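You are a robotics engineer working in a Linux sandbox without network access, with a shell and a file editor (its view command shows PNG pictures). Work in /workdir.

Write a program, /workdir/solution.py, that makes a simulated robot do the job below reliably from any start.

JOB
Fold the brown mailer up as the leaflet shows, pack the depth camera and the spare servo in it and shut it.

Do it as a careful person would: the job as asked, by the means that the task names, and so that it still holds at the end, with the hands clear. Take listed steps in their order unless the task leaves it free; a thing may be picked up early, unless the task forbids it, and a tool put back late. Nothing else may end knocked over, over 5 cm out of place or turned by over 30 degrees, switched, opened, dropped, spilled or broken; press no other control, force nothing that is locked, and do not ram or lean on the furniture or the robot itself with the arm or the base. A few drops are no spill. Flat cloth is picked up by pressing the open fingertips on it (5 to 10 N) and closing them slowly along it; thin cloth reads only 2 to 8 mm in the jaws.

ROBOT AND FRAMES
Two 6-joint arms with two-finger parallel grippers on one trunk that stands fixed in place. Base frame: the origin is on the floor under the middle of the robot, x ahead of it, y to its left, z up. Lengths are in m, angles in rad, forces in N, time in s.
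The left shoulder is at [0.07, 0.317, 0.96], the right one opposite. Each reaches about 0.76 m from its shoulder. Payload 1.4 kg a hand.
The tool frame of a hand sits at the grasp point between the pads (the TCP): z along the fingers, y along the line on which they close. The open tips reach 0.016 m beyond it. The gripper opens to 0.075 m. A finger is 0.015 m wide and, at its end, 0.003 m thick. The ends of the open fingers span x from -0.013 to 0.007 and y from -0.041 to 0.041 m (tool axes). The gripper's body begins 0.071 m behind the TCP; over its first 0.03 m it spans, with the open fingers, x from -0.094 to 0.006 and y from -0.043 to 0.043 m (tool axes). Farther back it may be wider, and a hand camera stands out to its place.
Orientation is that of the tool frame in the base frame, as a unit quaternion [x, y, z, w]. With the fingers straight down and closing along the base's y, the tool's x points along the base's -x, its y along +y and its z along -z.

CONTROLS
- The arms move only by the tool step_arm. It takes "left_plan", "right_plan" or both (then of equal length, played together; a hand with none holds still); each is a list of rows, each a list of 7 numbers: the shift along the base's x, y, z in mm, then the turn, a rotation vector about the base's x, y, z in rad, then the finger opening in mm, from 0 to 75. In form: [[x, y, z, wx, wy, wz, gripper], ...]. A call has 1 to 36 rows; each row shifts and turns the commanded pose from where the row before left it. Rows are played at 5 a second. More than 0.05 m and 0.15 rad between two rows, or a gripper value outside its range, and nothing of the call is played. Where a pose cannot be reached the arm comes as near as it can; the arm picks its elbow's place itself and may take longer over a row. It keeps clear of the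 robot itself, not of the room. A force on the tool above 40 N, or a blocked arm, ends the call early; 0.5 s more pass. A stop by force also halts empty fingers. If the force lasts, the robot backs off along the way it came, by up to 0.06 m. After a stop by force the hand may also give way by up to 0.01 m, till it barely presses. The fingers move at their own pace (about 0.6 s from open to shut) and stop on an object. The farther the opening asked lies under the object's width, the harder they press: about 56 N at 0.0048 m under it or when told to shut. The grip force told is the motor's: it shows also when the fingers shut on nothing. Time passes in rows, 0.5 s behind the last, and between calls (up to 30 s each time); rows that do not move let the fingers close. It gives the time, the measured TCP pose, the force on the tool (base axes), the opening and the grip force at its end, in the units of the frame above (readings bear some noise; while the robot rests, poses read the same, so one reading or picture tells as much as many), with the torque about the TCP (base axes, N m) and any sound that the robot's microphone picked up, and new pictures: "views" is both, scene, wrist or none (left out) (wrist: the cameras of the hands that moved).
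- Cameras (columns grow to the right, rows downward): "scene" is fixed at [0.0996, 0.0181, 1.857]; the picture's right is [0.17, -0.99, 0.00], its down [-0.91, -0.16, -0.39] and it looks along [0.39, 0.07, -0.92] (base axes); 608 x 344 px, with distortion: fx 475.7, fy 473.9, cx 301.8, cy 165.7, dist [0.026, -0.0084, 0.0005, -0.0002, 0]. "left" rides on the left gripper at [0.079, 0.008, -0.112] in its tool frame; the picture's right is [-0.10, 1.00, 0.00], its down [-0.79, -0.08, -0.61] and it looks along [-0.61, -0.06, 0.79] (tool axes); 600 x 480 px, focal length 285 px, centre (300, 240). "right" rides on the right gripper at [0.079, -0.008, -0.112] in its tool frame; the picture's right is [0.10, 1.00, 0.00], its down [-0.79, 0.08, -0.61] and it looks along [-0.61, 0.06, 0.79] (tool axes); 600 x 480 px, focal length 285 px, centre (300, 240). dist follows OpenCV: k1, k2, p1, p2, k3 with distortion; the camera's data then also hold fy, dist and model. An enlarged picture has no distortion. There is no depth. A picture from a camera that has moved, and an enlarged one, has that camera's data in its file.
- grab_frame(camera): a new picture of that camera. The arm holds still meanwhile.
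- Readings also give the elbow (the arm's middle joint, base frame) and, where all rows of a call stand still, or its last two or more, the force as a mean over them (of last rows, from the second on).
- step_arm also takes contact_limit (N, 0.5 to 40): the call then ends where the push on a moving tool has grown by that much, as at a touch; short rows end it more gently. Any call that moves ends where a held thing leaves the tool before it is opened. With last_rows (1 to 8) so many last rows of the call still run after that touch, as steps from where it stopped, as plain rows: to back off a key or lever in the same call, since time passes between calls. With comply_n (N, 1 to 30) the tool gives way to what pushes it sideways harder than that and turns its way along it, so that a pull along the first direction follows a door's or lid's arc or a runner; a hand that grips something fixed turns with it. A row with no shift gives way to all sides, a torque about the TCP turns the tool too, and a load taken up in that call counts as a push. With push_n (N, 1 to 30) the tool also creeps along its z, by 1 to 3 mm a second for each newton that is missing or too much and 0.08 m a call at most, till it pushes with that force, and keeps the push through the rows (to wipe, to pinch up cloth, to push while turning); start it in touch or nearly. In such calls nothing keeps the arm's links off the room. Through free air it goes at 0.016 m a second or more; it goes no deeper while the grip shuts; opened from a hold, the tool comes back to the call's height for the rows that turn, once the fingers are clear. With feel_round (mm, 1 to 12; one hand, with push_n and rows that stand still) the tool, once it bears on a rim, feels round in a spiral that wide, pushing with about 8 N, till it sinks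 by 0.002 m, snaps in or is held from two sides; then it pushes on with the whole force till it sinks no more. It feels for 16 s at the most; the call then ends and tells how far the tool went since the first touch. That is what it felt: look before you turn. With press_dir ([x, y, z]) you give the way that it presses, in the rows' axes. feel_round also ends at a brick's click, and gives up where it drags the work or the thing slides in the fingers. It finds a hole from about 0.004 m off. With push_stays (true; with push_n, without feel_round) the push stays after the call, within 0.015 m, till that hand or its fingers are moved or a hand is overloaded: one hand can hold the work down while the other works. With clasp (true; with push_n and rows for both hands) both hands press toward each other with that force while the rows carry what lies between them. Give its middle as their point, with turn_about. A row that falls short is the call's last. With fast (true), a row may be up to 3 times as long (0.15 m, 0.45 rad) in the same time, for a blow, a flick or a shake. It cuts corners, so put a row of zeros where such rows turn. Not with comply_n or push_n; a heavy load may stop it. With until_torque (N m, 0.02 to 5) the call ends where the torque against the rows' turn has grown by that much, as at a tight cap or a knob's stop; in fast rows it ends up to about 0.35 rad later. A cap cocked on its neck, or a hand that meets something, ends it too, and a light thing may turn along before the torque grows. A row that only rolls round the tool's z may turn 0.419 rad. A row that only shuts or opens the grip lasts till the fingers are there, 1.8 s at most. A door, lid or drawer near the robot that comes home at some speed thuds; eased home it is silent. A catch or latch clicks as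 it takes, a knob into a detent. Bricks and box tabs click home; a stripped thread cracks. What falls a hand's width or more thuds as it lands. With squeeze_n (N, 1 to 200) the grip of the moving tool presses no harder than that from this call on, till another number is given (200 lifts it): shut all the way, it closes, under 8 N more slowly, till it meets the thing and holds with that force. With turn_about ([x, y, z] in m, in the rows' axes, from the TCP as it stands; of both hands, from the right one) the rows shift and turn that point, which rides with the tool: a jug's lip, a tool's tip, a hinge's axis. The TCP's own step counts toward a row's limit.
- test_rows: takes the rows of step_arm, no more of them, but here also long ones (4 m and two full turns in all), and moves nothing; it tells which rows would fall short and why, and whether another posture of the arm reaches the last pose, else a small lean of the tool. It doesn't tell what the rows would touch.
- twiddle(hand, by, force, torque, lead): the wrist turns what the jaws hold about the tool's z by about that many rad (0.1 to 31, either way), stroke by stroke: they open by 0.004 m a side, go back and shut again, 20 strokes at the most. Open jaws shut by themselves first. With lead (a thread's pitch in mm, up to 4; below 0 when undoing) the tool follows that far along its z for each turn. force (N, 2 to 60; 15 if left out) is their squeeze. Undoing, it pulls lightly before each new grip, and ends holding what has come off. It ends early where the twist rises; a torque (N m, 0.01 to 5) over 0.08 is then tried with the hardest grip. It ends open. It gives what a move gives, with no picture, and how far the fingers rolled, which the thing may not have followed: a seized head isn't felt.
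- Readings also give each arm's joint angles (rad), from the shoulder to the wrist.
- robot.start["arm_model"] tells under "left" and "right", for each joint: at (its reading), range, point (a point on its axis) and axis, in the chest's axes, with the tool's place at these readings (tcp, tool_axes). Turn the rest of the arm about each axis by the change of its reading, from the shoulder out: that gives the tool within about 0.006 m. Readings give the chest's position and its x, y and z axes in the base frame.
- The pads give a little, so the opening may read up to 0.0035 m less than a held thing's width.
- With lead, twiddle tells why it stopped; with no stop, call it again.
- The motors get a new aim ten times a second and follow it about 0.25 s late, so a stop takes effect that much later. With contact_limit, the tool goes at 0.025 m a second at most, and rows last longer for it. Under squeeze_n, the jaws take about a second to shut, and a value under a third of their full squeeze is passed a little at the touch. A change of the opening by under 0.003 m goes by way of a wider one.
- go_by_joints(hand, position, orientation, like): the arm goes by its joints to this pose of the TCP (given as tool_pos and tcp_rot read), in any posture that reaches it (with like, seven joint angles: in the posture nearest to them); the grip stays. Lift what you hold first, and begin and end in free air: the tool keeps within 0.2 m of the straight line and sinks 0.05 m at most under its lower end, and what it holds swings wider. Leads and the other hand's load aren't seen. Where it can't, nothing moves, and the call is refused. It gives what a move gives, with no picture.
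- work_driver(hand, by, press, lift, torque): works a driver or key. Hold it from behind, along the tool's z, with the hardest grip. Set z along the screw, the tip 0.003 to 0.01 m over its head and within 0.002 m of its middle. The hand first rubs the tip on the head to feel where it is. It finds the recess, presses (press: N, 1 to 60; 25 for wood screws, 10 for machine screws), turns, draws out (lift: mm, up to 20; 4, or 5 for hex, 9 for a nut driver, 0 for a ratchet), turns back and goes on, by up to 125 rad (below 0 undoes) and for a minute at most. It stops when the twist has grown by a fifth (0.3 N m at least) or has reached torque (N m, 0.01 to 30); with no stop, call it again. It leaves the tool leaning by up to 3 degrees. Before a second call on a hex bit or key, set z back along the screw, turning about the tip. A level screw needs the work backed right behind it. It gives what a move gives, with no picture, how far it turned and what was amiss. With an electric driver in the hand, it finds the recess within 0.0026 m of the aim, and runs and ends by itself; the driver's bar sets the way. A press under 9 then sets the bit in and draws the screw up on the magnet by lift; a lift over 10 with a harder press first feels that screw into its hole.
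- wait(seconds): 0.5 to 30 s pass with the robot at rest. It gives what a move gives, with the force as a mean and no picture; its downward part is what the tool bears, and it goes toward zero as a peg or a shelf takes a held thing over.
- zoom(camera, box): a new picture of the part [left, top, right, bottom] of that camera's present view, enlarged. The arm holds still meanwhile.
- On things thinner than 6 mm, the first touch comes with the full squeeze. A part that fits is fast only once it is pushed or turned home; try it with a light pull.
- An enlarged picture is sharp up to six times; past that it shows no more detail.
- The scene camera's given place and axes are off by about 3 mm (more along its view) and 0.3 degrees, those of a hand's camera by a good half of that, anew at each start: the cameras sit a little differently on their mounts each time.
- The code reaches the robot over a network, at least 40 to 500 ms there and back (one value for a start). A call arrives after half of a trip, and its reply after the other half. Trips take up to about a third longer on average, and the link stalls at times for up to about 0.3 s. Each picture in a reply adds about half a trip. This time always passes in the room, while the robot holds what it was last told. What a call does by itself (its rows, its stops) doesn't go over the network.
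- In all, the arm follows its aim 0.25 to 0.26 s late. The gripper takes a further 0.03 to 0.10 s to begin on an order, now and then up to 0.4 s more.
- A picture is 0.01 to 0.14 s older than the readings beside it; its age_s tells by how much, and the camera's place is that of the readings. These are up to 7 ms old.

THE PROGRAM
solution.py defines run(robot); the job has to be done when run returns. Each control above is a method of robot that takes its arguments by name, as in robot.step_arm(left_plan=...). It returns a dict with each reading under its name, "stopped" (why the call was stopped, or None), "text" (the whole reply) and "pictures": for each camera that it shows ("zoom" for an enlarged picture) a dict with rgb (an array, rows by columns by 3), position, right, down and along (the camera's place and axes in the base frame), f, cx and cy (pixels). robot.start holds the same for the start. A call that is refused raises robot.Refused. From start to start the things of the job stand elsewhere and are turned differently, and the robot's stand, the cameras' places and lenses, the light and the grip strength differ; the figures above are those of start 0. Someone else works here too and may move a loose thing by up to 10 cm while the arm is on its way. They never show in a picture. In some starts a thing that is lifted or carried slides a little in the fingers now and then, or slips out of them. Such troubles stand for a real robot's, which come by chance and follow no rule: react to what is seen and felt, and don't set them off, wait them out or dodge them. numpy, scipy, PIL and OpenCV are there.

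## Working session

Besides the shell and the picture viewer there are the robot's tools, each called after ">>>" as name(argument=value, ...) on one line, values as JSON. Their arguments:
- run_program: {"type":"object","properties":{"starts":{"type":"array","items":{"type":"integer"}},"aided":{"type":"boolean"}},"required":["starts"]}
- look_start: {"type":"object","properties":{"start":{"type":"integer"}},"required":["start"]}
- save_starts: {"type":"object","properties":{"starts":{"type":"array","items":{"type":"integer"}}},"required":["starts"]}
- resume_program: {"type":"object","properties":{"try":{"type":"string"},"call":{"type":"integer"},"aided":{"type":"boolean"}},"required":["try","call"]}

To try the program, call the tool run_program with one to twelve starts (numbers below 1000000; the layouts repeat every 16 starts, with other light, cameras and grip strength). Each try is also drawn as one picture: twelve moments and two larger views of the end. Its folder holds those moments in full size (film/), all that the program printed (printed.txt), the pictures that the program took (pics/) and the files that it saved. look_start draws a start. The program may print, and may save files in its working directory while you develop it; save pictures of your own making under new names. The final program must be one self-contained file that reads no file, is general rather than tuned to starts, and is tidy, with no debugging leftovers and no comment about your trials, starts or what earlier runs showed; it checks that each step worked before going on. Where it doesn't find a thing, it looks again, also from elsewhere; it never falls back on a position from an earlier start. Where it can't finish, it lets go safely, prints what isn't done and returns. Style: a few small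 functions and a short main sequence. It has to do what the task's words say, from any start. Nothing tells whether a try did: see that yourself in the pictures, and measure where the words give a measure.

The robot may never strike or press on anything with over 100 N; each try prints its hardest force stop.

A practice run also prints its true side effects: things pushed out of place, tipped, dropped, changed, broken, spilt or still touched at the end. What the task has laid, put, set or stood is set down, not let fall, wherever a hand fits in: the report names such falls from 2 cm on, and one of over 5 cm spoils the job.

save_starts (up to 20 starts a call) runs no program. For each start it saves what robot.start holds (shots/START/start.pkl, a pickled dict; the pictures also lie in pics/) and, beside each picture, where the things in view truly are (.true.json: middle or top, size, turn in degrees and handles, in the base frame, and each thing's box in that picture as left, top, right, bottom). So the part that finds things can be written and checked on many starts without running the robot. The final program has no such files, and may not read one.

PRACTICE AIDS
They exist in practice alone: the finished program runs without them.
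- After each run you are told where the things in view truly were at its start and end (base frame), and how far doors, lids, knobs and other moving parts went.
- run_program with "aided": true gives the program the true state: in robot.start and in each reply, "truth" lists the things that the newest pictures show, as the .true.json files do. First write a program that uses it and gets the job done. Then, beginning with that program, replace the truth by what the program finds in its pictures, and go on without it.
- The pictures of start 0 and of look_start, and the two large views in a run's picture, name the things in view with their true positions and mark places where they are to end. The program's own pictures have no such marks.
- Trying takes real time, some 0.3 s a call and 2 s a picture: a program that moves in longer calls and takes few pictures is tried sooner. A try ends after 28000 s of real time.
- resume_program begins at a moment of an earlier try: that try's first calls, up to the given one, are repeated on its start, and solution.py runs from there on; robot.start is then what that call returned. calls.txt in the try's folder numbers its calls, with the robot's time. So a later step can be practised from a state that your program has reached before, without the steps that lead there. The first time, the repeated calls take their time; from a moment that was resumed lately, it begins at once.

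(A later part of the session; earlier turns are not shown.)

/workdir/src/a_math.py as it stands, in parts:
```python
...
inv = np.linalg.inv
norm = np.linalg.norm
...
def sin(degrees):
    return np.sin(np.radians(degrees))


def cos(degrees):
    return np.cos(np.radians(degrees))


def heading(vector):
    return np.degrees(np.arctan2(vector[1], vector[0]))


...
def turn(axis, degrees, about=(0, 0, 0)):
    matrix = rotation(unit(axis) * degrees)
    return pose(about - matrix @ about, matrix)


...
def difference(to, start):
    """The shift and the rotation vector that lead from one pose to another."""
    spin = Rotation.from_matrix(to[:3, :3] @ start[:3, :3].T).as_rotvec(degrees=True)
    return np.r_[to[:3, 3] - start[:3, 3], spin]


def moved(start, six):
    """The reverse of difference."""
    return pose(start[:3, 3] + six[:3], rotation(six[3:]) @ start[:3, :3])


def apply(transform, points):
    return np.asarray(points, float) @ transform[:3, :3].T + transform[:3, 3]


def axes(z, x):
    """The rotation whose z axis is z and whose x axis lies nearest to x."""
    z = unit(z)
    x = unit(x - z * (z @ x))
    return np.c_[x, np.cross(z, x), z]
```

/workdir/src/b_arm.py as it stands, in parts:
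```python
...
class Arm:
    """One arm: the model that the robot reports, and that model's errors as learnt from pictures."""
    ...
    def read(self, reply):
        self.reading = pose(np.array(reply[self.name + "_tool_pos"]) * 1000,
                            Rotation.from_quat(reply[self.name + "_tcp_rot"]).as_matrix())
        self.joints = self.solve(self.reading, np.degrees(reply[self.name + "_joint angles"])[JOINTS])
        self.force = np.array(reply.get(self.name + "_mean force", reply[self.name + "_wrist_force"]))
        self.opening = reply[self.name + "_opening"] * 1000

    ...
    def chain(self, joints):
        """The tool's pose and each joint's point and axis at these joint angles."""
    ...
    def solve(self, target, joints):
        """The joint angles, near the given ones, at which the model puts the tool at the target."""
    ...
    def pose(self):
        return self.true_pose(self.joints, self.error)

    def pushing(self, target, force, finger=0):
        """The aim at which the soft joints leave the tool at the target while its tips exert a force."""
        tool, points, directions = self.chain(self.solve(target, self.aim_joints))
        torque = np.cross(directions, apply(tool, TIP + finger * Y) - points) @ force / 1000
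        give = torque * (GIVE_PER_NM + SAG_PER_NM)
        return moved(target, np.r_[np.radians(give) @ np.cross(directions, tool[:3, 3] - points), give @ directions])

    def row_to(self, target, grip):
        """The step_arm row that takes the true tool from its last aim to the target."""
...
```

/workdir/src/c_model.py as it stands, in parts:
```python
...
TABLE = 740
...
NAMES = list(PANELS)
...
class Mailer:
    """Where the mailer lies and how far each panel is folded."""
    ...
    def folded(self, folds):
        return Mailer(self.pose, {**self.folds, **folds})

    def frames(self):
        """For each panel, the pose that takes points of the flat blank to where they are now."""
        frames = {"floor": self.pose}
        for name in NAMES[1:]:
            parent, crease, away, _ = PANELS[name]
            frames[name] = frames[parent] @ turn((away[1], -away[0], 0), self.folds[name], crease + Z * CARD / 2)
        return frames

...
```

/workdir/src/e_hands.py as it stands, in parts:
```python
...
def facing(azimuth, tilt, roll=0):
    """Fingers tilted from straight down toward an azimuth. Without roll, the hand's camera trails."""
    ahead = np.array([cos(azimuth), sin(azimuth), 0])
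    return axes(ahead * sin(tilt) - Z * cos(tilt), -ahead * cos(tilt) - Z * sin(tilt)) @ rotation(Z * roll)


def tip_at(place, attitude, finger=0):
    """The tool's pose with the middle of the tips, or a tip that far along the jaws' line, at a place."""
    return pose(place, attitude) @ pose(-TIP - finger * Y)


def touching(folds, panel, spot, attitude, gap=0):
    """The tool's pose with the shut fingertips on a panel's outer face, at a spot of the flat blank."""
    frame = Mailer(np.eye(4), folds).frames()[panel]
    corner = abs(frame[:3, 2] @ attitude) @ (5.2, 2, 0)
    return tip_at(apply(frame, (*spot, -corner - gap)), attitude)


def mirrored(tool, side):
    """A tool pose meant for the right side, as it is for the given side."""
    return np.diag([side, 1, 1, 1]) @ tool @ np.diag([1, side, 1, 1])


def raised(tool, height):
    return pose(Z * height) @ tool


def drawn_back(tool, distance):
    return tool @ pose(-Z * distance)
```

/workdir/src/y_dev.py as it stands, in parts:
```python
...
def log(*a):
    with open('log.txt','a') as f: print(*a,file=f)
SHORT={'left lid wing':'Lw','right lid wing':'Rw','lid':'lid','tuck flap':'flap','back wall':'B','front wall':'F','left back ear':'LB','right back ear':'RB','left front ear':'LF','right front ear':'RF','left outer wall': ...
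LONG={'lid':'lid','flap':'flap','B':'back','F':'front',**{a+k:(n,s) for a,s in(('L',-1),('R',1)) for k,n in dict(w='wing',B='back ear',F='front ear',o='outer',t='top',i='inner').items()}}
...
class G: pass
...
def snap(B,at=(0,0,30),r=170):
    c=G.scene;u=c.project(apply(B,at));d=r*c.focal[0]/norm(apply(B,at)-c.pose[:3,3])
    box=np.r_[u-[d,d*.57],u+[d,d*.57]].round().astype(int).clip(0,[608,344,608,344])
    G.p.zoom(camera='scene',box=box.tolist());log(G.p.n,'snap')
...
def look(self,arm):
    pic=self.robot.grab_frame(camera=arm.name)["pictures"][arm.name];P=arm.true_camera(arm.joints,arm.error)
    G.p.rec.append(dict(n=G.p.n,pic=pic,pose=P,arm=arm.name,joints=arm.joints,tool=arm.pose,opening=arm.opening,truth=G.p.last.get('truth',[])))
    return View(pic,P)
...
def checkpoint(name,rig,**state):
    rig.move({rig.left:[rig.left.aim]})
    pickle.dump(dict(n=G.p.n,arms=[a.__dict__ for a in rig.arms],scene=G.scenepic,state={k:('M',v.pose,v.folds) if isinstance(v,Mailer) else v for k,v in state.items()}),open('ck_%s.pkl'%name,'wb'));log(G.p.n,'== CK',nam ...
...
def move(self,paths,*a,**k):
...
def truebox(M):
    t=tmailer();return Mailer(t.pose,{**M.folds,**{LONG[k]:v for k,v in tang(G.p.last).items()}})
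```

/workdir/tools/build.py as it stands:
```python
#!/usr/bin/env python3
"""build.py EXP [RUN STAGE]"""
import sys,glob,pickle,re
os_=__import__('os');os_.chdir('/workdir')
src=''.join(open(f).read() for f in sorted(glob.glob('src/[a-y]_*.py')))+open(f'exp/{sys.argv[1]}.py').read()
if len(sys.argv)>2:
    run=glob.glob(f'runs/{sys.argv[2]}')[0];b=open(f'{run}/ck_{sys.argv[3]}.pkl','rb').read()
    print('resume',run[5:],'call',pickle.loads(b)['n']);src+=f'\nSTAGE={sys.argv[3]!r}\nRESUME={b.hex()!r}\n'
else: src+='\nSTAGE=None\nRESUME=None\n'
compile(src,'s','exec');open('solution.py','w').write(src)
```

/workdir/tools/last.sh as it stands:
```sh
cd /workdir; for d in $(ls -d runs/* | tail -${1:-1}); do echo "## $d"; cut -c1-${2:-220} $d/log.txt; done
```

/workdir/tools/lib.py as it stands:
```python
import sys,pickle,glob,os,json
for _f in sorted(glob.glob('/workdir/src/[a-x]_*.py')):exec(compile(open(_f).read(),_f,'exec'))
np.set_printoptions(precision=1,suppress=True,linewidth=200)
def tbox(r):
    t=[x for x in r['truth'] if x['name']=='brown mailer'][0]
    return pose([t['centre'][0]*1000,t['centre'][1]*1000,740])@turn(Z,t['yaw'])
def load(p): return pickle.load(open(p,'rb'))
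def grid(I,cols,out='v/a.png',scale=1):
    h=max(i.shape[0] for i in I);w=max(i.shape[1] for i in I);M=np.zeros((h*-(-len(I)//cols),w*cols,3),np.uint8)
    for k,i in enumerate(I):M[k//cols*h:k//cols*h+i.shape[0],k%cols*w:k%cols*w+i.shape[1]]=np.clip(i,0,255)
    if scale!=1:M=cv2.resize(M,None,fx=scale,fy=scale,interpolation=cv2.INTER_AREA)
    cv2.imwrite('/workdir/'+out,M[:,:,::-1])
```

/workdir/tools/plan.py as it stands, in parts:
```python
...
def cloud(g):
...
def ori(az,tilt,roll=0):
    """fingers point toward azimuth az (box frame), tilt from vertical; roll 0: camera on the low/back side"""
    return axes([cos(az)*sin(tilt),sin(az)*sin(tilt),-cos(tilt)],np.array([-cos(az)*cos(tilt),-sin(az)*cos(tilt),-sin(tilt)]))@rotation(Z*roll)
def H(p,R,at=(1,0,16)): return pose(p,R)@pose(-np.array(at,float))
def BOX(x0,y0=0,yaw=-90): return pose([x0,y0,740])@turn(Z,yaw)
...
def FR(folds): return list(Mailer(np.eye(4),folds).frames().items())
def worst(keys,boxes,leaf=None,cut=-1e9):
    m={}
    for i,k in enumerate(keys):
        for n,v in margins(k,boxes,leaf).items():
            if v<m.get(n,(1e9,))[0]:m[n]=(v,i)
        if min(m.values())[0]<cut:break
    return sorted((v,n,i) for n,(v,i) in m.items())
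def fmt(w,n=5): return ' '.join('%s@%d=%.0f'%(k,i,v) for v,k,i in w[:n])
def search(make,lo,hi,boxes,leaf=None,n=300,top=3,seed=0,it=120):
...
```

```bash
cd /workdir && cat > tools/p3.py <<'E'
exec(open('/workdir/tools/plan.py').read())
f=lambda th:{'back':85,'front':th,'flap':17}
ths=(14,50,90,120,146);FF=[FR(f(th)) for th in ths]
for yaw,y0,xs in eval(sys.argv[1]):
    Bs=[BOX(x,y0,yaw) for x in xs];print(yaw,y0,xs)
    search(lambda hx,hy,a,b,c,px,az,r,t1,t2,az2:[(F,{**({1:(H((hx,hy,3),ori(a,b,c)),0,{'floor':30,('outer',1):30})} if i<5 else {}),-1:(touching(f(th),'front',(px,-102),ori(az+(az2-az)*i/4,t1+(t2-t1)*i/4,r)),0,{'x':0,'front':45} if i==0 else {'front':-25})}) for i,(F,th) in enumerate(zip(FF,ths))],(70,5,160,30,-30,18,55,-90,45,25,60),(108,25,190,50,20,55,100,-50,57,50,110),Bs,n=150,it=200,top=2)
E
(python3 tools/p3.py "[(-90,0,(420,)),(-100,0,(420,))]" & python3 tools/p3.py "[(-90,0,(440,)),(-120,0,(420,))]" > /tmp/o2; wait; cat /tmp/o2)
```

```text
-90 0 (420,)
[108.  19. 180.  45. -26.  26.  91. -52.  46.  50.  79.] Lface@1=10 Lbody@0=10 Lj6@0=11 R(frontear,1)@4=16 R(wing,1)@0=19 Rtable@0=21
[108.  19. 184.  44. -25.  40.  65. -86.  50.  42.  69.] Lface@1=9 Lbody@0=9 Lj6@0=10 R(wing,1)@0=16 Lfront@1=16 R(frontear,1)@4=17
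-100 0 (420,)
[104.  14. 177.  39. -13.  18.  89. -69.  45.  49.  95.] Lface@1=9 Lbody@0=11 R(wing,1)@0=11 Lj6@0=12 R(frontear,1)@4=13 Rlid@0=24
[108.  19. 185.  45. -27.  18.  55. -51.  46.  50. 101.] Lface@1=7 Lbody@0=8 R(wing,1)@0=17 R(frontear,1)@4=18 R(backear,1)@0=18 Rtable@0=21
-90 0 (440,)
[108.  18. 177.  45. -21.  34.  84. -53.  53.  50.  79.] Lface@1=15 R(wing,1)@0=17 R(frontear,1)@4=17 Lbody@0=20 Rtable@0=20 Ltable@0=22
[108.  20. 178.  44. -26.  25.  82. -57.  53.  50.  82.] Lface@1=15 R(frontear,1)@4=16 R(wing,1)@0=17 Lbody@0=20 R(backear,1)@0=22 Lj6@0=23
-120 0 (420,)
[108.  20. 168.  44. -20.  21.  60. -58.  56.  49. 101.] Lface@1=15 R(frontear,1)@3=18 R(wing,1)@0=18 Ltable@0=20 Rtable@0=21 Lfront@0=21
[108.  14. 184.  45. -16.  19.  63. -77.  54.  48.  97.] Lface@1=13 R(wing,1)@0=15 R(frontear,1)@4=15 Lfront@1=16 Lbody@0=17 Rtable@0=18
```

View /workdir/runs/023_start11/film.png

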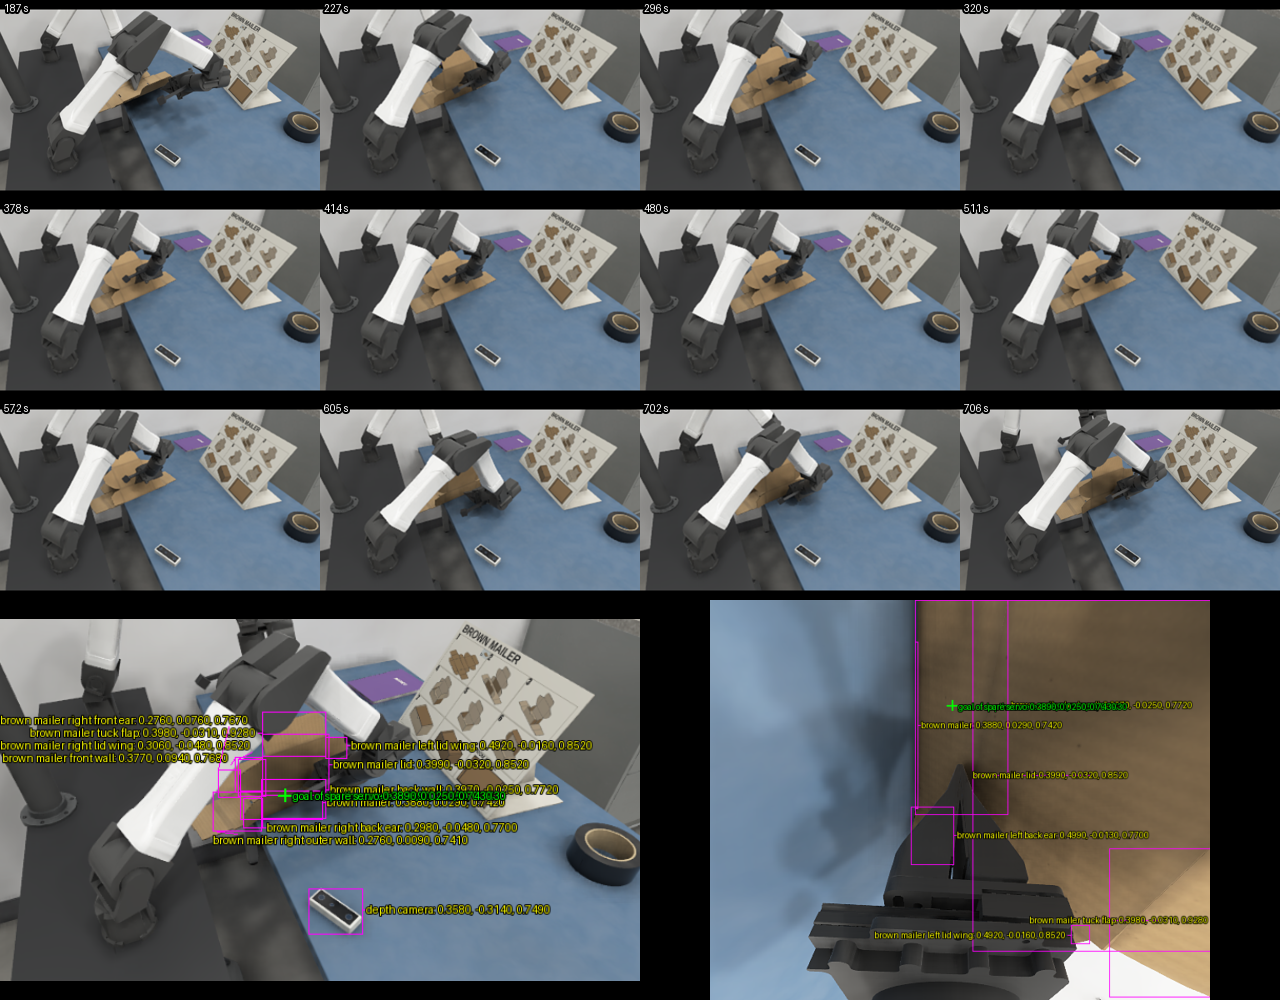

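```bash
cd /workdir
cat > src/f_steps.py <<'E'


# ---------------------------------------------------------------- folding

SIDES = (1, -1)


def overfold(rest):
    """How far a crease has to be held folded to stay at the given angle."""
    return 14 + rest / 0.65


def on_panel(box, panel, angle, spot, attitude, gap=0, side=1):
    """The tool's pose on a panel folded to an angle. Paired panels are described for the right side."""
    right = (panel[0], 1) if isinstance(panel, tuple) else panel
    return box.pose @ mirrored(touching({**box.mirrored(side).folds, right: angle}, right, spot, attitude, gap), side)


def ready(box, side):
    """Where a hand waits beside the mailer, with its camera on it."""
    return tip_at((min(box.pose[0, 3], 400) - 40, box.pose[1, 3] - side * 225, TABLE + 170), facing(side * 70, 12))


def hold_down(rig, arm, tool, force=15):
    rig.move({arm: [(drawn_back(tool, 70), 0), raised(tool, 5)]}, rest=1)
    rig.move({arm: [tool, arm.pushing(tool, -force * Z)]}, speed=5, rest=1)


def take(rig, arm, tool, opening=30, approach=50):
    rig.move({arm: [(drawn_back(tool, approach), opening), drawn_back(tool, 15), tool]}, rest=1)
    rig.move({arm: [(tool, 0)]}, rest=3)


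def let_go(rig, arm, tool, opening=30, retreat=50):
    rig.move({arm: [tool, (tool, opening)]}, speed=5, rest=2)
    rig.move({arm: [drawn_back(tool, retreat)]}, speed=20)


def insist(rig, arm, tool, seconds=5):
    """Make up for what the soft joints have given, and stay till the crease has set."""
    for rest in (1, 1, 5 * seconds - 10):
        lag = difference(tool, arm.pose)
        rig.move({arm: [moved(arm.aim, lag * min(1, 6 / norm(lag[:3])))]}, speed=4, rest=rest)


def turn_by_flap(rig, box, side, goal):
    arm = rig.arm(side)
    grasp = mirrored(Mailer(np.eye(4), box.folds).frames()["flap"]
                     @ tip_at((5, 240, 1.5), axes((-sin(35), -cos(35), 0), X)), side)
    rig.move({arm: [raised(ready(box, side), 100)]})
    take(rig, arm, box.pose @ grasp, 45)
    way = difference(goal, box.pose)
    rig.move({arm: [raised(moved(box.pose, way * part) @ grasp, 6) for part in np.linspace(0, 1, 16)]}, speed=12)
    let_go(rig, arm, goal @ grasp, 45)
    rig.move({arm: [raised(ready(Mailer(goal), side), 100)]})
    return Mailer(goal, box.folds)


def fold_front(rig, box, angle):
    holder, pusher, start = rig.right, rig.left, box.folds["front"]
    hold = box.pose @ tip_at((106, 18, 4), facing(180, 45, -24))

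    def at(fold, gap=0):
        return on_panel(box, "front", fold, (25, -102), facing(82, np.interp(fold, (60, 145), (53, 40)), -57), gap)

    before = box.pose @ tip_at((25, -125, 4), facing(82, 53, -57))
    under = box.pose @ tip_at((25, -100, 4), facing(82, 53, -57))
    hold_down(rig, holder, hold, 18)
    rig.move({pusher: [(raised(before, 60), 0), before]}, rest=1)
    rig.move({pusher: [under]}, speed=6)
    for folds in ((20, 30, 40), (50, 60, 70), (80, 90, 100), (110, 120, 130)):
        rig.move({pusher: [at(fold, -3) for fold in folds]}, speed=12)
    rig.move({pusher: [pusher.pushing(at(angle), -10 * Z)]}, speed=4)
    insist(rig, pusher, at(angle))
    rig.move({pusher: [at(fold) for fold in np.arange(angle - 5, 85, -10)] + [at(80, 8), raised(at(80, 30), 50)]}, speed=20)
    rig.move({holder: [hold, drawn_back(hold, 10), drawn_back(hold, 80)]}, speed=15)


def front_grasp(box, side):
    """The pose of the hand of that side where it grips the standing front wall."""
    wall = Mailer(np.eye(4), box.folds).frames()["front"]
    return box.pose @ mirrored(wall @ tip_at((42, -86, 1.5), axes((-sin(28), cos(28), 0), X)), side)


EAR_ATTITUDES = {"front ear": ((128, 42, -15), (207, 30, 0)), "back ear": ((191, 60, -6), (150, 45, -60))}


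def fold_ear(rig, box, ear, side, angle):
    arm, start = rig.arm(side), box.folds[ear, side]
    first, last = np.array(EAR_ATTITUDES[ear])

    def at(fold, gap=0):
        attitude = facing(*(first + (last - first) * fold / 160))
        return on_panel(box, (ear, side), fold, (116, -88 if ear == "front ear" else 84), attitude, gap, side)

    rig.move({arm: [(drawn_back(at(start, 10), 70), 0), at(start, 8)]}, rest=1)
    for folds in np.array_split(np.linspace(start, angle, 15), 3):
        rig.move({arm: [at(fold) for fold in folds]}, speed=12)
    insist(rig, arm, at(angle))
    rig.move({arm: [at(fold) for fold in np.arange(angle - 10, 90, -15)] + [at(80, 8), drawn_back(at(80, 10), 90)]}, speed=20)


def fold_ears(rig, box, side):
    holder, grasp = rig.arm(-side), front_grasp(box, -side)
    take(rig, holder, grasp)
    rig.move({holder: [holder.pushing(grasp, -8 * Z)]}, speed=4)
    for ear in EAR_ATTITUDES:
        fold_ear(rig, box, ear, side, overfold(93))
    let_go(rig, holder, grasp)
E
python3 - <<'E'
s=open('/workdir/src/c_model.py').read()
s=s.replace('''    def frames(self):''','''    def mirrored(self, side):
        """The mailer with the folds of the given side on its right."""
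        return self.folded({(name[0], name[1] * side): fold for name, fold in self.folds.items() if type(name) is tuple})

    def frames(self):''')
open('/workdir/src/c_model.py','w').write(s)
s=open('/workdir/src/y_dev.py').read()
s+='''def observe(rig,M,tag=''):
    rig.move({rig.arm(s):[(ready(M,s),75)] for s in SIDES},rest=3)
    for a in rig.arms:rig.look(a);M=truebox(M)
    snap(M.pose,(0,0,50),240);M=truebox(M)
    G.p.rec.append(dict(n=G.p.n,pic=G.p.last['pictures']['zoom'],arm='scene',pose=None))
    for r in G.p.rec[-3:]:r['M']=(M.pose,M.folds)
    log('   at',M.pose[:2,3],'%.0f'%heading(M.pose[:,0]),*['%s=%.0f'%(k,M.folds[n]) for k,n in LONG.items() if abs(M.folds[n])>1]);return M
'''
open('/workdir/src/y_dev.py','w').write(s)
E
cat > tools/dry.py <<'E'
exec(open('/workdir/tools/plan.py').read())
START=load('/workdir/shots/11/start.pkl')
class Dry(Rig):
    def __init__(s,box):
        s.left,s.right=s.arms=Arm(START,'left'),Arm(START,'right');s.rows=[];s.reply={'text':'','stopped':None}
        s.move({s.arm(k):[(ready(box,k),75)] for k in SIDES});s.rows=[]
    def play(s,rows,opt):
        f=sys._getframe(1)
        while f.f_code.co_name in('move','<genexpr>'):f=f.f_back
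        for i in range(len(next(iter(rows.values())))):
            for a in rows:a.row_to(*rows[a][i]);a.joints=a.aim_joints+1e-6;a.opening=max(a.grip,0)
            s.rows.append(('%s:%d'%(f.f_code.co_name,f.f_lineno),{k:(s.arm(k).aim,s.arm(k).grip) for k in SIDES}))
        return True
    def report(s,box,skip=(),touch={},leaf=None,limit=10):
        F=[(n,pose([0,0,-900]) if n in skip else f) for n,f in FR(box.folds)];by={}
        for tag,h in s.rows:by.setdefault(tag,[]).append((F,{k:(inv(box.pose)@T,g,{'x':0,**touch}) for k,(T,g) in h.items()}))
        for tag,K in by.items():
            w=[x for x in worst(K,[box.pose],leaf) if x[0]<limit]
            if w:print('  ',tag,len(K),fmt(w,6))
        s.rows=[]
    def home(s,box): s.move({s.arm(k):[(ready(box,k),75)] for k in SIDES})
E
cat > tools/d1.py <<'E'
exec(open('/workdir/tools/dry.py').read())
b=Mailer(BOX(380,85,180),{'back':85,'front':15,'flap':17});r=Dry(b)
b2=turn_by_flap(r,b,1,BOX(425,0,-93));r.home(b2);r.report(b,skip=NAMES);b=b2
print('front');fold_front(r,b,145);r.home(b);r.report(b,skip=['front',('front ear',1),('front ear',-1)],touch={('outer',1):40},leaf=140)
b=b.folded({'front':85});print('ears');fold_ears(r,b,1);r.home(b);r.report(b,skip=[('front ear',1),('back ear',1)],touch={'front':60},leaf=140)
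E
python3 tools/d1.py
```

```text
   turn_by_flap:50 4 Rj4@3=9
   turn_by_flap:55 8 Rj4@7=7
front
   hold_down:26 11 Rtable@9=-7 R(top,1)@6=-2 R(inner,1)@8=-1 R(outer,1)@10=9
   fold_front:69 20 Lbody@18=-13 Rtable@0=-7 R(top,1)@0=-2 R(inner,1)@0=-1 R(outer,1)@0=9
   fold_front:70 5 Lbody@0=-8 Rtable@0=-7 R(top,1)@0=-2 R(inner,1)@0=-1 R(outer,1)@0=9
   fold_front:72 12 Rtable@0=-7 R(top,1)@0=-2 R(inner,1)@0=-1 Lbody@0=4 R(outer,1)@0=9
   fold_front:73 9 Rtable@0=-7 R(top,1)@0=-2 R(inner,1)@0=-1 Lfloor@8=5 R(outer,1)@0=9
   insist:43 23 Rtable@0=-7 R(top,1)@0=-2 R(inner,1)@0=-1 R(outer,1)@0=9
   fold_front:75 10 Rtable@0=-7 R(top,1)@0=-2 R(inner,1)@0=-1 R(outer,1)@0=9
   fold_front:76 9 R(top,1)@0=-2 R(inner,1)@0=3 Rtable@0=7
   home:21 17 Lbody@0=9
ears
   fold_ears:106 4 L(frontear,-1)@3=8
   fold_ear:96 19 Rleaf@14=-34 Rj6@14=3 R(wing,1)@17=7 L(frontear,-1)@0=8 Rtable@17=8
   fold_ear:98 30 Rleaf@15=-18 arms@14=-8 R(wing,1)@16=2 L(frontear,-1)@0=8 Rtable@15=9
   insist:43 40 arms@0=-8 L(frontear,-1)@0=8
   fold_ear:100 22 arms@0=-3 L(frontear,-1)@0=8
```

```bash
cd /workdir && echo "Arm.pushing=lambda s,t,f,finger=0:t" >> tools/dry.py && python3 - <<'E'
s=open('/workdir/src/f_steps.py').read()
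s=s.replace("facing(82, np.interp","facing(72, np.interp").replace("(25, -125, 4), facing(82","(25, -120, 4), facing(72").replace("(25, -100, 4), facing(82","(25, -100, 4), facing(72")
s=s.replace("(42, -86, 1.5), axes((-sin(28), cos(28), 0), X)","(46, -90, 1.5), axes((-sin(33), cos(33), 0), X)").replace("(207, 30, 0)","(205, 38, 0)")
open('/workdir/src/f_steps.py','w').write(s)
E
python3 tools/d1.py
cat > exp/e8.py <<'E'
def experiment(rig,stage,M=None):
    L,R=rig.arms
    if stage=='b3':
        rig.move({a:[drawn_back(a.aim,70)] for a in rig.arms})
        M=observe(rig,M.folded({'back':88}))
        M=turn_by_flap(rig,M,1,pose([425,0,740])@turn(Z,-93));M=observe(rig,M);checkpoint('A',rig,M=M);stage='A'
    if stage=='A':
        fold_front(rig,M,145);M=observe(rig,M);checkpoint('f',rig,M=M);stage='f'
    for s in SIDES:fold_ears(rig,M,s);M=observe(rig,M)
    checkpoint('ears',rig,M=M)
E
python3 tools/build.py e8 023_start11 b3
```

```text
   turn_by_flap:50 4 Rj4@3=9
   turn_by_flap:55 8 Rj4@7=7
front
   fold_front:69 19 Lbody@12=-5
   fold_front:70 4 Lbody@0=-5
   fold_front:72 12 Lbody@0=-1
   fold_front:75 10 Lbody@9=6
   fold_front:76 7 Lbody@0=6
   home:21 16 Lbody@0=7
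ears
   fold_ear:96 19 Rleaf@14=-34 Rj6@14=3 R(wing,1)@17=7 Rtable@17=8
   fold_ear:98 30 Rleaf@15=-18 R(wing,1)@16=2 arms@14=8 Rtable@15=9
   insist:43 40 arms@1=8
resume 023_start11 call 155
```

>>> resume_program(try="023_start11", call=155, aided=true)

```text
start 11: the program ran to its end; ended at 826 s after 87 calls; force stops 2, the hardest at 99 N; side effects: none; picture: runs/024_start11/film.png
truly, at the start (base frame, m): brown mailer middle [0.416, -0.017, 0.741], turned -96.0 degrees; depth camera middle [0.358, -0.314, 0.749], turned -64.0 degrees; brown mailer inside top [0.42, -0.017, 0.743], turned -96.0 degrees; spare servo middle [0.383, 0.296, 0.75], turned 124.0 degrees; brown mailer left front ear middle [0.347, 0.094, 0.741], turned to -0.0 degrees (shut 90.0, open 0.0); brown mailer left outer wall middle [0.429, 0.097, 0.741], turned to -0.0 degrees (shut 90.0, open 0.0); brown mailer front wall middle [0.335, -0.008, 0.741], turned to 0.0 degrees (shut 90.0, open 0.0); brown mailer left wall top middle [0.432, 0.13, 0.741], turned to -0.0 degrees (shut 90.0, open 0.0); brown mailer left inner wall middle [0.436, 0.163, 0.741], turned to -0.0 degrees (shut 90.0, open 0.0); brown mailer right front ear middle [0.325, -0.11, 0.741], turned to -0.0 degrees (shut 90.0, open 0.0); brown mailer left back ear middle [0.508, 0.076, 0.741], turned to 0.0 degrees (shut 90.0, open 0.0); brown mailer right outer wall middle [0.404, -0.13, 0.741], turned to -0.0 degrees (shut 90.0, open 0.0); brown mailer right wall top middle [0.4, -0.164, 0.741], turned to -0.0 degrees (shut 90.0, open 0.0); brown mailer back wall middle [0.498, -0.026, 0.741], turned to -0.0 degrees (shut 90.0, open 0.0); brown mailer right inner wall middle [0.397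, -0.196, 0.741], turned to -0.0 degrees (shut 90.0, open 0.0); brown mailer right back ear middle [0.485, -0.127, 0.741], turned to 0.0 degrees (shut 90.0, open 0.0)
truly, at the end (base frame, m): brown mailer middle [0.43, 0.007, 0.741], turned -92.0 degrees; depth camera middle [0.358, -0.314, 0.749], turned -64.0 degrees; brown mailer inside top [0.434, 0.007, 0.743], turned -92.0 degrees; spare servo middle [0.383, 0.296, 0.75], turned 124.0 degrees; brown mailer right lid wing middle [0.489, -0.089, 0.852], turned to 0.3 degrees (shut 90.0, open 0.0); brown mailer right inner wall middle [0.425, -0.173, 0.742], turned to -0.0 degrees (shut 90.0, open 0.0); brown mailer left lid wing middle [0.495, 0.1, 0.852], turned to 0.2 degrees (shut 90.0, open 0.0); brown mailer left inner wall middle [0.436, 0.188, 0.742], turned to -0.0 degrees (shut 90.0, open 0.0); brown mailer right wall top middle [0.426, -0.14, 0.742], turned to 0.2 degrees (shut 90.0, open 0.0); brown mailer left wall top middle [0.435, 0.155, 0.742], turned to -0.0 degrees (shut 90.0, open 0.0); brown mailer left front ear middle [0.353, 0.112, 0.748], turned to 0.0 degrees (shut 90.0, open 0.0); brown mailer right front ear middle [0.347, -0.093, 0.747], turned to -1.0 degrees (shut 90.0, open 0.0); brown mailer right outer wall middle [0.427, -0.107, 0.742], turned to 0.0 degrees (shut 90.0, open 0.0); brown mailer left outer wall middle [0.434, 0.121, 0.742], turned to 0.4 degrees (shut 90.0, open 0.0); brown mailer right back ear middle [0.487, -0.096, 0.77], turned to -14.3 degrees (shut 90.0, open 0.0); brown mailer left back ear middle [0.493, 0.107, 0.77], turned to -14.5 degrees (shut 90.0, open 0.0)
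truly, parts that move: brown mailer left front ear turns from 90 (shut) to 0 (open) degrees: -0 at the start, -0 to -0 on the way, 0 at the end; brown mailer left outer wall turns from 90 (shut) to 0 (open) degrees: -0 at the start, -0 to 0.6 on the way, 0.4 at the end; brown mailer front wall turns from 90 (shut) to 0 (open) degrees: 0 at the start, 0 to 14.8 on the way, 12.1 at the end; brown mailer left wall top turns from 90 (shut) to 0 (open) degrees: -0 at the start, -0 to -0 on the way, -0 at the end; brown mailer left inner wall turns from 90 (shut) to 0 (open) degrees: -0 at the start, -0 to -0 on the way, -0 at the end; brown mailer right front ear turns from 90 (shut) to 0 (open) degrees: -0 at the start, -1 to -0 on the way, -1 at the end; brown mailer left back ear turns from 90 (shut) to 0 (open) degrees: 0 at the start, -33.8 to 0 on the way, -14.5 at the end; brown mailer right outer wall turns from 90 (shut) to 0 (open) degrees: -0 at the start, -0.6 to 0.5 on the way, 0 at the end
```

```bash
cd /workdir && tools/last.sh
```

```text
## runs/024_start11
156 experime l(-8 -237 90) r(-4 136 79) B=88 F=15 LB=-14 RB=-14 flap=18
157 observe r(91 206 172) l(-11 -231 171)
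160 snap
   at [371.  81.] -167 flap=18 B=88 F=15 LB=-14 RB=-14
161 turn_by_ r(89 207 272)
162 take r(9 48 193)g45.0
163 take r(9 48 191)g2.2
164 turn_by_ r(9 45 198)F(4 -6 -2)g2.2 d(71 65 72) tilt4 B=84
165 let_go r(7 47 191)g44.8 d(3 -7 1) B=86
166 let_go r(33 41 229)g44.8
167 turn_by_ r(227 -46 271)g44.8
168 observe r(230 -52 173) l(-217 -81 171)
171 snap
   at [423.   2.] -94 flap=18 B=88 F=15 LB=-14 RB=-14
172 == CK A t=709
173 hold_dow r(105 14 13)
174 hold_dow r(102 17 2)F(1 -2 19)
175 !! left hand out of reach, approached as far as the arm can: row 14 (row 14: the arm would meet the robot's body; short by 0.018 m and 0.122 rad)
175 fold_fro STOP l(-21 -123 80)g10.0
176 !! left hand out of reach, approached as far as the arm can: row 1 (row 1: the arm would meet the robot's body; short by 0.006 m and 0.035 rad)
176 fold_fro STOP l(-21 -114 84)
177 !! left hand out of reach, approached as far as the arm can: row 1 (row 1: the arm would meet the robot's body; short by 0.011 m and 0.052 rad)
177 fold_fro STOP l(-21 -114 84)
178 !! left hand out of reach, approached as far as the arm can: row 1 (row 1: the arm would meet the robot's body; short by 0.012 m and 0.07 rad)
178 fold_fro STOP l(-21 -114 84)
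179 !! left hand out of reach, approached as far as the arm can: row 1 (row 1: the arm would meet the robot's body; short by 0.01 m and 0.052 rad)
179 fold_fro STOP l(-21 -114 84)
180 !! left hand out of reach, approached as far as the arm can: row 1 (row 1: the arm would meet the robot's body; short by 0.011 m and 0.035 rad)
180 fold_fro STOP l(-21 -114 84)
181 !! left hand out of reach, approached as far as the arm can: row 1 (row 1: the arm would meet the robot's body; short by 0.004 m and 0.017 rad)
181 fold_fro STOP l(-21 -114 84)
182 !! left hand out of reach, approached as far as the arm can: row 2 (row 2: the arm would meet the robot's body; short by 0.003 m and 0.017 rad)
182 insist STOP l(-21 -114 84)
183 !! left hand out of reach, approached as far as the arm can: row 1 (row 1: the arm would meet the robot's body; short by 0.003 m and 0.017 rad)
183 insist STOP l(-21 -114 84)
184 !! left hand out of reach, approached as far as the arm can: row 2 (row 2: the arm would meet the robot's body; short by 0.003 m and 0.017 rad)
184 insist STOP l(-21 -114 84)
185 !! left hand out of reach, approached as far as the arm can: row 1 (row 1: the arm would meet the robot's body; short by 0.017 m and 0.052 rad)
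185 fold_fro STOP l(-21 -114 84)
186 fold_fro r(163 18 60)
187 observe r(227 -49 172) l(-217 -76 171)
190 snap
   at [423.   2.] -94 flap=18 B=88 F=15 LB=-14 RB=-14
191 == CK f t=735
192 !! left hand out of reach, approached as far as the arm can: row 10 (row 10: joint 3 at its end (1 is at the shoulder); short by 0.015 m and 0.105 rad)
192 take STOP l(-117 -114 58)g40.0
193 !! left hand out of reach, approached as far as the arm can: row 1 (row 1: joint 3, 4 at its end (1 is at the shoulder); short by 0.008 m and 0.052 rad)
193 take STOP l(-108 -110 49)g23.0
194 !! left hand out of reach, approached as far as the arm can: row 2 (row 2: joint 3, 4 at its end (1 is at the shoulder); short by 0.005 m and 0.017 rad)
194 fold_ear STOP l(-101 -105 55)
195 !! right hand out of reach, approached as far as the arm can: row 6 (row 6: the arm would meet the robot's body; short by 0.014 m and 0.052 rad)
195 fold_ear STOP r(151 -128 58)
196 fold_ear r(114 -85 33) d(-6 6 2) F=12
197 fold_ear r(80 -76 49)
198 fold_ear r(50 -81 29)
199 insist r(52 -90 27)
200 insist r(51 -91 27)
201 insist r(51 -91 27)
202 fold_ear r(161 -94 112)
203 fold_ear r(122 63 30)F(1 8 -4)
204 fold_ear r(119 22 34)
205 fold_ear r(86 5 34)
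206 fold_ear r(53 28 38)
207 insist r(57 28 35)
208 insist r(58 28 34)
209 insist r(56 25 33)
210 fold_ear r(178 2 89)
211 !! left hand out of reach, approached as far as the arm can: row 1 (row 1: joint 3, 4 at its end (1 is at the shoulder); short by 0.003 m and 0.017 rad)
211 let_go STOP l(-97 -109 54)
212 !! left hand out of reach, approached as far as the arm can: row 1 (row 1: joint 3, 4 at its end (1 is at the shoulder); short by 0.013 m and 0.087 rad)
212 let_go STOP l(-95 -107 58)g30.0
213 observe r(232 -57 171) l(-218 -76 170)
216 snap
   at [430.   8.] -92 flap=18 B=88 F=15 LB=-14 RB=-14
217 !! right hand out of reach, approached as far as the arm can: row 10 (row 10: the arm can't take that pose from this posture; short by 0.015 m and 0.105 rad) the right wrist leant on something, up to 25 N
217 take STOP r(112 -111 50)g37.6
218 !! right hand out of reach, approached as far as the arm can: row 1 (row 1: the arm would meet the robot's body; short by 0.025 m and 0.122 rad)
218 take STOP r(111 -109 54)g19.6
219 !! right hand out of reach, approached as far as the arm can: row 1 (row 1: the arm would meet the robot's body; short by 0.003 m and 0.017 rad)
219 fold_ear STOP r(110 -109 53)
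220 !! stopped in row 10 (left hand): the force on the tool passed its limit at 99 N (the readings are from after the stop); the commanded pose is now the measured one
220 fold_ear STOP l(-131 -109 3)F(-4 -3 13)
221 !! stopped in row 3 (left hand): the force on the tool passed its limit at 58 N (the readings are from after the stop); the commanded pose is now the measured one
221 fold_ear STOP l(-132 -108 3)F(-4 -5 14)
222 fold_ear l(-78 -71 47)
223 fold_ear l(-48 -78 27)
224 insist l(-49 -85 27)
225 insist l(-49 -85 26)
226 insist l(-47 -82 27)
227 fold_ear l(-159 -90 109)
228 !! left hand out of reach, approached as far as the arm can: row 7 (row 7: joint 6 at its end (1 is at the shoulder); short by 0.028 m and 0.087 rad)
228 fold_ear STOP l(-168 67 71)F(2 -7 2)
229 fold_ear l(-111 26 35)
230 fold_ear l(-79 7 34)
231 fold_ear l(-47 27 35)
232 insist l(-50 36 35)
233 insist l(-50 36 35)
234 insist l(-50 36 35)
235 fold_ear l(-172 7 88)
236 !! right hand out of reach, approached as far as the arm can: row 1 (row 1: the arm would meet the robot's body; short by 0.004 m and 0.017 rad)
236 let_go STOP r(109 -110 53)
237 !! right hand out of reach, approached as far as the arm can: row 1 (row 1: the arm can't take that pose from this posture; short by 0.017 m and 0.105 rad)
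237 let_go STOP r(109 -110 53)g30.0
238 observe r(228 -61 171) l(-220 -79 171)
241 snap
   at [430.   7.] -92 flap=18 B=88 F=15 LB=-14 RB=-14
242 == CK ears t=825
end t=825
```

```bash
cd /workdir && cat > /tmp/t.py <<'E'
exec(open('/workdir/tools/dry.py').read())
a=Arm(START,'left');print(a.range.T,a.zero,a.points,a.axes,a.tool,sep='\n')
for m in load('runs/024_start11/mech.pkl'):
    if not m['ok'] and m['n'] in(175,176,192,194,195,217,218,228):
        a=Arm(START,m['arm']);T,P,D=a.chain(m['q']);W=apply(T,cloud(0));print(m['n'],m['q'],'tip',T[:3,3],'z',T[:3,2].round(2)*10,'p3',P[3],'W',P[4],'minx',W[W[:,0].argmin()])
E
python3 /tmp/t.py; ls runs/024_start11/film
```

```text
[[-148.  -88.    2.  -88.    2. -118.]
 [ 173.  118.  175.   88.  178.  118.]]
[33.6 20.2 87.  72.3 89.5 33. ]
[[  60.2  300.1  919.2]
 [  76.8  289.   960.1]
 [ 152.7  238.6 1207.9]
 [ 362.5   99.4 1192.8]
 [ 396.    77.2 1119.1]
 [ 363.2   98.6 1083.5]]
[[ 0.   0.  -1. ]
 [ 0.6  0.8  0. ]
 [ 0.6  0.8  0. ]
 [ 0.6  0.8  0. ]
 [ 0.8 -0.6  0. ]
 [-0.   0.   1. ]]
[[ -1.    0.    0.  319.7]
 [  0.    1.   -0.   97.6]
 [ -0.   -0.   -1.  952.3]
 [  0.    0.    0.    1. ]]
175 [ 47.1   2.3 153.  -23.6  96.   51. ] tip [286.6  32.  844.1] z [ 5.8 -4.7 -6.6] p3 [ 187.7  162.6 1026.5] W [ 243.3  102.8 1006.7] minx [127.2  53.2 892.7]
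176 [ 47.4   2.6 153.1 -25.2  98.7  53.7] tip [294.   31.1 847.6] z [ 6.2 -4.5 -6.4] p3 [ 187.   162.  1025.5] W [ 242.5  101.6 1007.6] minx [132.8  43.7 893.2]
192 [ 49.9  17.1 175.4 -69.9 101.6 -60.1] tip [297.6 128.  818.4] z [ 6.9 -5.  -5.3] p3 [126.6 221.2 960.3] W [180.5 157.2 953.7] minx [126.3 165.6 910.7]
194 [ 52.5  31.5 174.  -87.3 104.3 -62.2] tip [302.7 113.1 813.7] z [ 7.2 -5.3 -4.6] p3 [125.1 215.4 938.2] W [176.2 148.8 938.1] minx [125.2 156.5 890.3]
195 [ 39.2  -9.2 162.3 -13.8  90.  -12.1] tip [ 272.4 -138.9  819.2] z [ 5.1  4.1 -7.6] p3 [ 170.3 -210.  1029.4] W [ 230.9 -160.7  999.1] minx [ 146.  -243.2  856.4]
217 [ 60.6  32.  170.8 -81.9 116.4 -53.9] tip [ 292.2 -103.8  806.4] z [ 7.6  4.5 -4.6] p3 [ 119.3 -195.2  935. ] W [ 160.4 -122.3  930.9] minx [ 111.7 -128.3  884.5]
218 [ 60.3  32.  171.  -83.4 116.5 -54. ] tip [ 294.4 -103.2  810.5] z [ 7.7  4.5 -4.4] p3 [ 119.4 -195.9  935. ] W [ 160.9 -123.1  932.8] minx [ 112.5 -144.6  902.3]
228 [  -0.7   57.7   64.9   73.9   33.4 -117. ] tip [506.2 188.4 824.2] z [-1.5 -8.4 -5.3] p3 [ 541.9  306.1 1020. ] W [558.7 306.4 937.7] minx [453.4 204.1 931.4]
00_666s.png
01_666s.png
02_702s.png
03_702s.png
04_740s.png
05_740s.png
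06_779s.png
07_779s.png
08_821s.png
09_821s.png
10_826s.png
11_826s.png
```

```bash
cd /workdir && cat > exp/body.py <<'E'
import re
def experiment(rig,stage,M=None):
    rng=np.random.default_rng(0);out=[]
    for k in range(260):
        s=rng.choice([1,-1]);a=rig.arm(s)
        R=facing(rng.uniform(-100,100),rng.uniform(0,65),rng.uniform(-100,100))
        T=tip_at((400,-s*rng.uniform(-60,380),rng.uniform(745,960)),R)
        q=a.solve(T,a.joints)
        if abs(difference(a.chain(q)[0],T)).max()>.1 or (q<a.range[:,0]+5).any() or (q>a.range[:,1]-5).any():continue
        d=difference(T,a.command);rows=[[*d[:3],*np.radians(d[3:]),0.]]+[[-7.,0,0,0,0,0,0]]*34
        t=G.p.robot.test_rows(**{a.name+'_plan':[[float(x) for x in r] for r in rows]})['text']
        out.append((a.name,T,t))
    pickle.dump(out,open('body.pkl','wb'));log(len(out),out[0][2][:600],out[1][2][:600])
E
python3 tools/build.py body 024_start11 A
```

```text
resume 024_start11 call 172
```

>>> resume_program(try="024_start11", call=172)

```text
start 11: the program ran to its end; ended at 732 s after 198 calls; force stops 0; side effects: none; picture: runs/025_start11/film.png
truly, at the start (base frame, m): brown mailer middle [0.416, -0.017, 0.741], turned -96.0 degrees; depth camera middle [0.358, -0.314, 0.749], turned -64.0 degrees; brown mailer inside top [0.42, -0.017, 0.743], turned -96.0 degrees; spare servo middle [0.383, 0.296, 0.75], turned 124.0 degrees; brown mailer left front ear middle [0.347, 0.094, 0.741], turned to -0.0 degrees (shut 90.0, open 0.0); brown mailer left outer wall middle [0.429, 0.097, 0.741], turned to -0.0 degrees (shut 90.0, open 0.0); brown mailer front wall middle [0.335, -0.008, 0.741], turned to 0.0 degrees (shut 90.0, open 0.0); brown mailer left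 wall top middle [0.432, 0.13, 0.741], turned to -0.0 degrees (shut 90.0, open 0.0); brown mailer left inner wall middle [0.436, 0.163, 0.741], turned to -0.0 degrees (shut 90.0, open 0.0); brown mailer right front ear middle [0.325, -0.11, 0.741], turned to -0.0 degrees (shut 90.0, open 0.0); brown mailer left back ear middle [0.508, 0.076, 0.741], turned to 0.0 degrees (shut 90.0, open 0.0); brown mailer right outer wall middle [0.404, -0.13, 0.741], turned to -0.0 degrees (shut 90.0, open 0.0); brown mailer right wall top middle [0.4, -0.164, 0.741], turned to -0.0 degrees (shut 90.0, open 0.0); brown mailer back wall middle [0.498, -0.026, 0.741], turned to -0.0 degrees (shut 90.0, open 0.0); brown mailer right inner wall middle [0.397, -0.196, 0.741], turned to -0.0 degrees (shut 90.0, open 0.0); brown mailer right back ear middle [0.485, -0.127, 0.741], turned to 0.0 degrees (shut 90.0, open 0.0)
truly, at the end (base frame, m): brown mailer middle [0.423, 0.002, 0.741], turned -94.0 degrees; depth camera middle [0.358, -0.314, 0.749], turned -64.0 degrees; brown mailer inside top [0.427, 0.002, 0.743], turned -94.0 degrees; spare servo middle [0.383, 0.296, 0.75], turned 124.0 degrees; brown mailer right lid wing middle [0.477, -0.096, 0.852], turned to 0.3 degrees (shut 90.0, open 0.0); brown mailer right inner wall middle [0.412, -0.178, 0.742], turned to -0.1 degrees (shut 90.0, open 0.0); brown mailer left lid wing middle [0.489, 0.093, 0.852], turned to 0.2 degrees (shut 90.0, open 0.0); brown mailer left inner wall middle [0.435, 0.183, 0.742], turned to -0.0 degrees (shut 90.0, open 0.0); brown mailer right wall top middle [0.414, -0.145, 0.742], turned to -0.0 degrees (shut 90.0, open 0.0); brown mailer left wall top middle [0.433, 0.15, 0.742], turned to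 -0.0 degrees (shut 90.0, open 0.0); brown mailer left front ear middle [0.35, 0.11, 0.749], turned to 0.0 degrees (shut 90.0, open 0.0); brown mailer right front ear middle [0.337, -0.095, 0.749], turned to 0.0 degrees (shut 90.0, open 0.0); brown mailer right outer wall middle [0.416, -0.111, 0.742], turned to 0.4 degrees (shut 90.0, open 0.0); brown mailer left outer wall middle [0.431, 0.116, 0.742], turned to 0.5 degrees (shut 90.0, open 0.0); brown mailer right back ear middle [0.476, -0.103, 0.77], turned to -14.0 degrees (shut 90.0, open 0.0); brown mailer left back ear middle [0.489, 0.1, 0.77], turned to -14.0 degrees (shut 90.0, open 0.0)
truly, parts that move: brown mailer left front ear turns from 90 (shut) to 0 (open) degrees: -0 at the start, -0 to -0 on the way, 0 at the end; brown mailer left outer wall turns from 90 (shut) to 0 (open) degrees: -0 at the start, -0 to 0.6 on the way, 0.5 at the end; brown mailer front wall turns from 90 (shut) to 0 (open) degrees: 0 at the start, 0 to 14.8 on the way, 14.8 at the end; brown mailer left wall top turns from 90 (shut) to 0 (open) degrees: -0 at the start, -0 to -0 on the way, -0 at the end; brown mailer left inner wall turns from 90 (shut) to 0 (open) degrees: -0 at the start, -0 to -0 on the way, -0 at the end; brown mailer right front ear turns from 90 (shut) to 0 (open) degrees: -0 at the start, -0 to -0 on the way, 0 at the end; brown mailer left back ear turns from 90 (shut) to 0 (open) degrees: 0 at the start, -14 to 0 on the way, -14 at the end; brown mailer right outer wall turns from 90 (shut) to 0 (open) degrees: -0 at the start, -0.5 to 0.5 on the way, 0.4 at the end
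```

```bash
cd /workdir && tools/last.sh 1 900
```

```text
## runs/025_start11
198 every row is in reach left hand would fall short: row 17, 18, 19, 20, 21, 22, 23, 24, 25, 26, 27, 28, 29, 30, 31, 32, 33, 34, 35 (row 17: the arm would meet the robot's body; short by 0.006 m and 0.0 rad; no clear posture reaches the last pose from here; it does with the tool turned by [-0.349, 0.314, -0.227] rad about the base axes)
end t=709
```

```bash
cd /workdir && cat > /tmp/t.py <<'E'
exec(open('/workdir/tools/dry.py').read())
import re,collections
D=[];why=collections.Counter();A={n:Arm(START,n) for n in('left','right')}
for n,T,t in load('runs/025_start11/body.pkl'):
    m=re.search(r'\(row (\d+): ([^;]*)',t)
    why[m and (int(m[1])>1,m[2])]+=1
    if m and int(m[1])>1 and 'body' in m[2]:D.append((n,pose([-7*(int(m[1])-1.5),0,0])@T))
print(why)
out=[]
for n,T in D:
    s=1 if n=='right' else -1;c=cloud(0);W=apply(T,c);r,pts,j=ik(T,s)
    d=np.hypot(np.maximum(W[:,0]-150,0),np.maximum(W[:,2]-850,0));k=d.argmin();e=np.hypot(np.maximum(pts[:,0]-150,0),np.maximum(pts[:,2]-850,0))-36
    out.append((round(W[k,2]),round(W[k,0]),round(-s*W[k,1]),round(d[k]),'cam' if c[k,0]>60 else str(c[k].astype(int)),round(e.min())))
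for o in sorted(out)[::2]:print(*o,end=' | ')
E
python3 /tmp/t.py
```

```text
Counter({(True, "the arm would meet the robot's body"): 126, None: 35, (True, 'joint 6 at its end (1 is at the shoulder)'): 22, (True, 'joint 3 at its end (1 is at the shoulder)'): 6, (True, 'the arm would meet the other arm'): 4, (False, 'the arm would meet the other arm'): 3, (True, 'joint 2 at its end (1 is at the shoulder)'): 1, (True, 'joint 4 at its end (1 is at the shoulder)'): 1})
783 152 93 2 cam 70 | 800 151 -6 1 cam 69 | 811 162 60 12 cam 104 | 820 158 133 8 cam 61 | 837 151 413 1 cam 99 | 840 154 269 4 cam 102 | 842 154 364 4 cam 91 | 844 139 477 0 cam 80 | 846 148 164 0 cam 37 | 848 155 39 5 cam 114 | 849 149 277 0 cam 100 | 849 164 16 14 [  6  43 -81] 70 | 851 166 16 17 [ 6 -2 12] 143 | 851 171 21 21 [  6 -43 -81] 85 | 852 149 8 2 cam 119 | 853 157 274 7 cam 108 | 854 109 191 4 cam 106 | 854 167 272 18 [ 6  2 16] 107 | 855 118 264 5 cam 111 | 855 156 90 8 cam 119 | 856 155 -77 8 cam 88 | 856 167 155 18 [  6 -43 -71] 90 | 857 176 253 27 [-94 -43 -90] 70 | 858 173 24 24 [  6 -43 -62] 105 | 859 162 191 15 cam 125 | 859 177 -11 29 [  6 -15 -32] 122 | 860 110 235 10 cam 107 | 861 192 235 43 [  6 -43 -62] 119 | 862 170 267 23 [  6  43 -62] 105 | 863 103 285 13 cam 77 | 863 176 228 29 [  6  43 -81] 87 | 864 85 130 14 cam 93 | 864 177 162 30 [  6 -43 -62] 113 | 866 104 329 16 cam 102 | 867 199 336 52 [  6   9 -20] 146 | 869 175 233 31 [  6  17 -36] 124 | 872 192 268 47 [-30   6 -12] 143 | 872 194 174 49 [  6   9 -20] 145 | 875 174 62 35 [-16 -43 -62] 101 | 875 175 346 36 [  6  43 -62] 122 | 876 47 104 26 cam 55 | 878 193 89 51 [ 6 -5 -8] 153 | 878 223 299 78 [ 6  2 16] 188 | 880 150 -45 30 [  6  43 -62] 107 | 880 189 200 49 [-42 -11 -24] 139 | 881 202 323 61 [ 6  2 16] 198 | 885 202 306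 62 [ 6  2 12] 172 | 887 166 263 40 [  6 -43 -62] 117 | 891 121 170 41 cam 118 | 891 244 353 103 [ 6  2 16] 207 | 894 175 287 50 [ 6  2 16] 197 | 896 202 284 69 [ 6  2 16] 209 | 900 122 309 50 cam 152 | 902 177 369 59 [  6 -43 -62] 138 | 908 196 322 74 [-94  43 -62] 123 | 912 113 249 62 cam 151 | 926 200 268 91 [ 6 -2 16] 223 | 929 122 260 79 cam 161 | 930 169 269 82 [ 6  2 16] 224 | 939 135 327 89 cam 146 | 939 182 299 95 [ 6  2 16] 212 | 943 182 261 99 [ 6  2 16] 232 | 948 181 331 102 [ 6 -2 16] 221 | 
```

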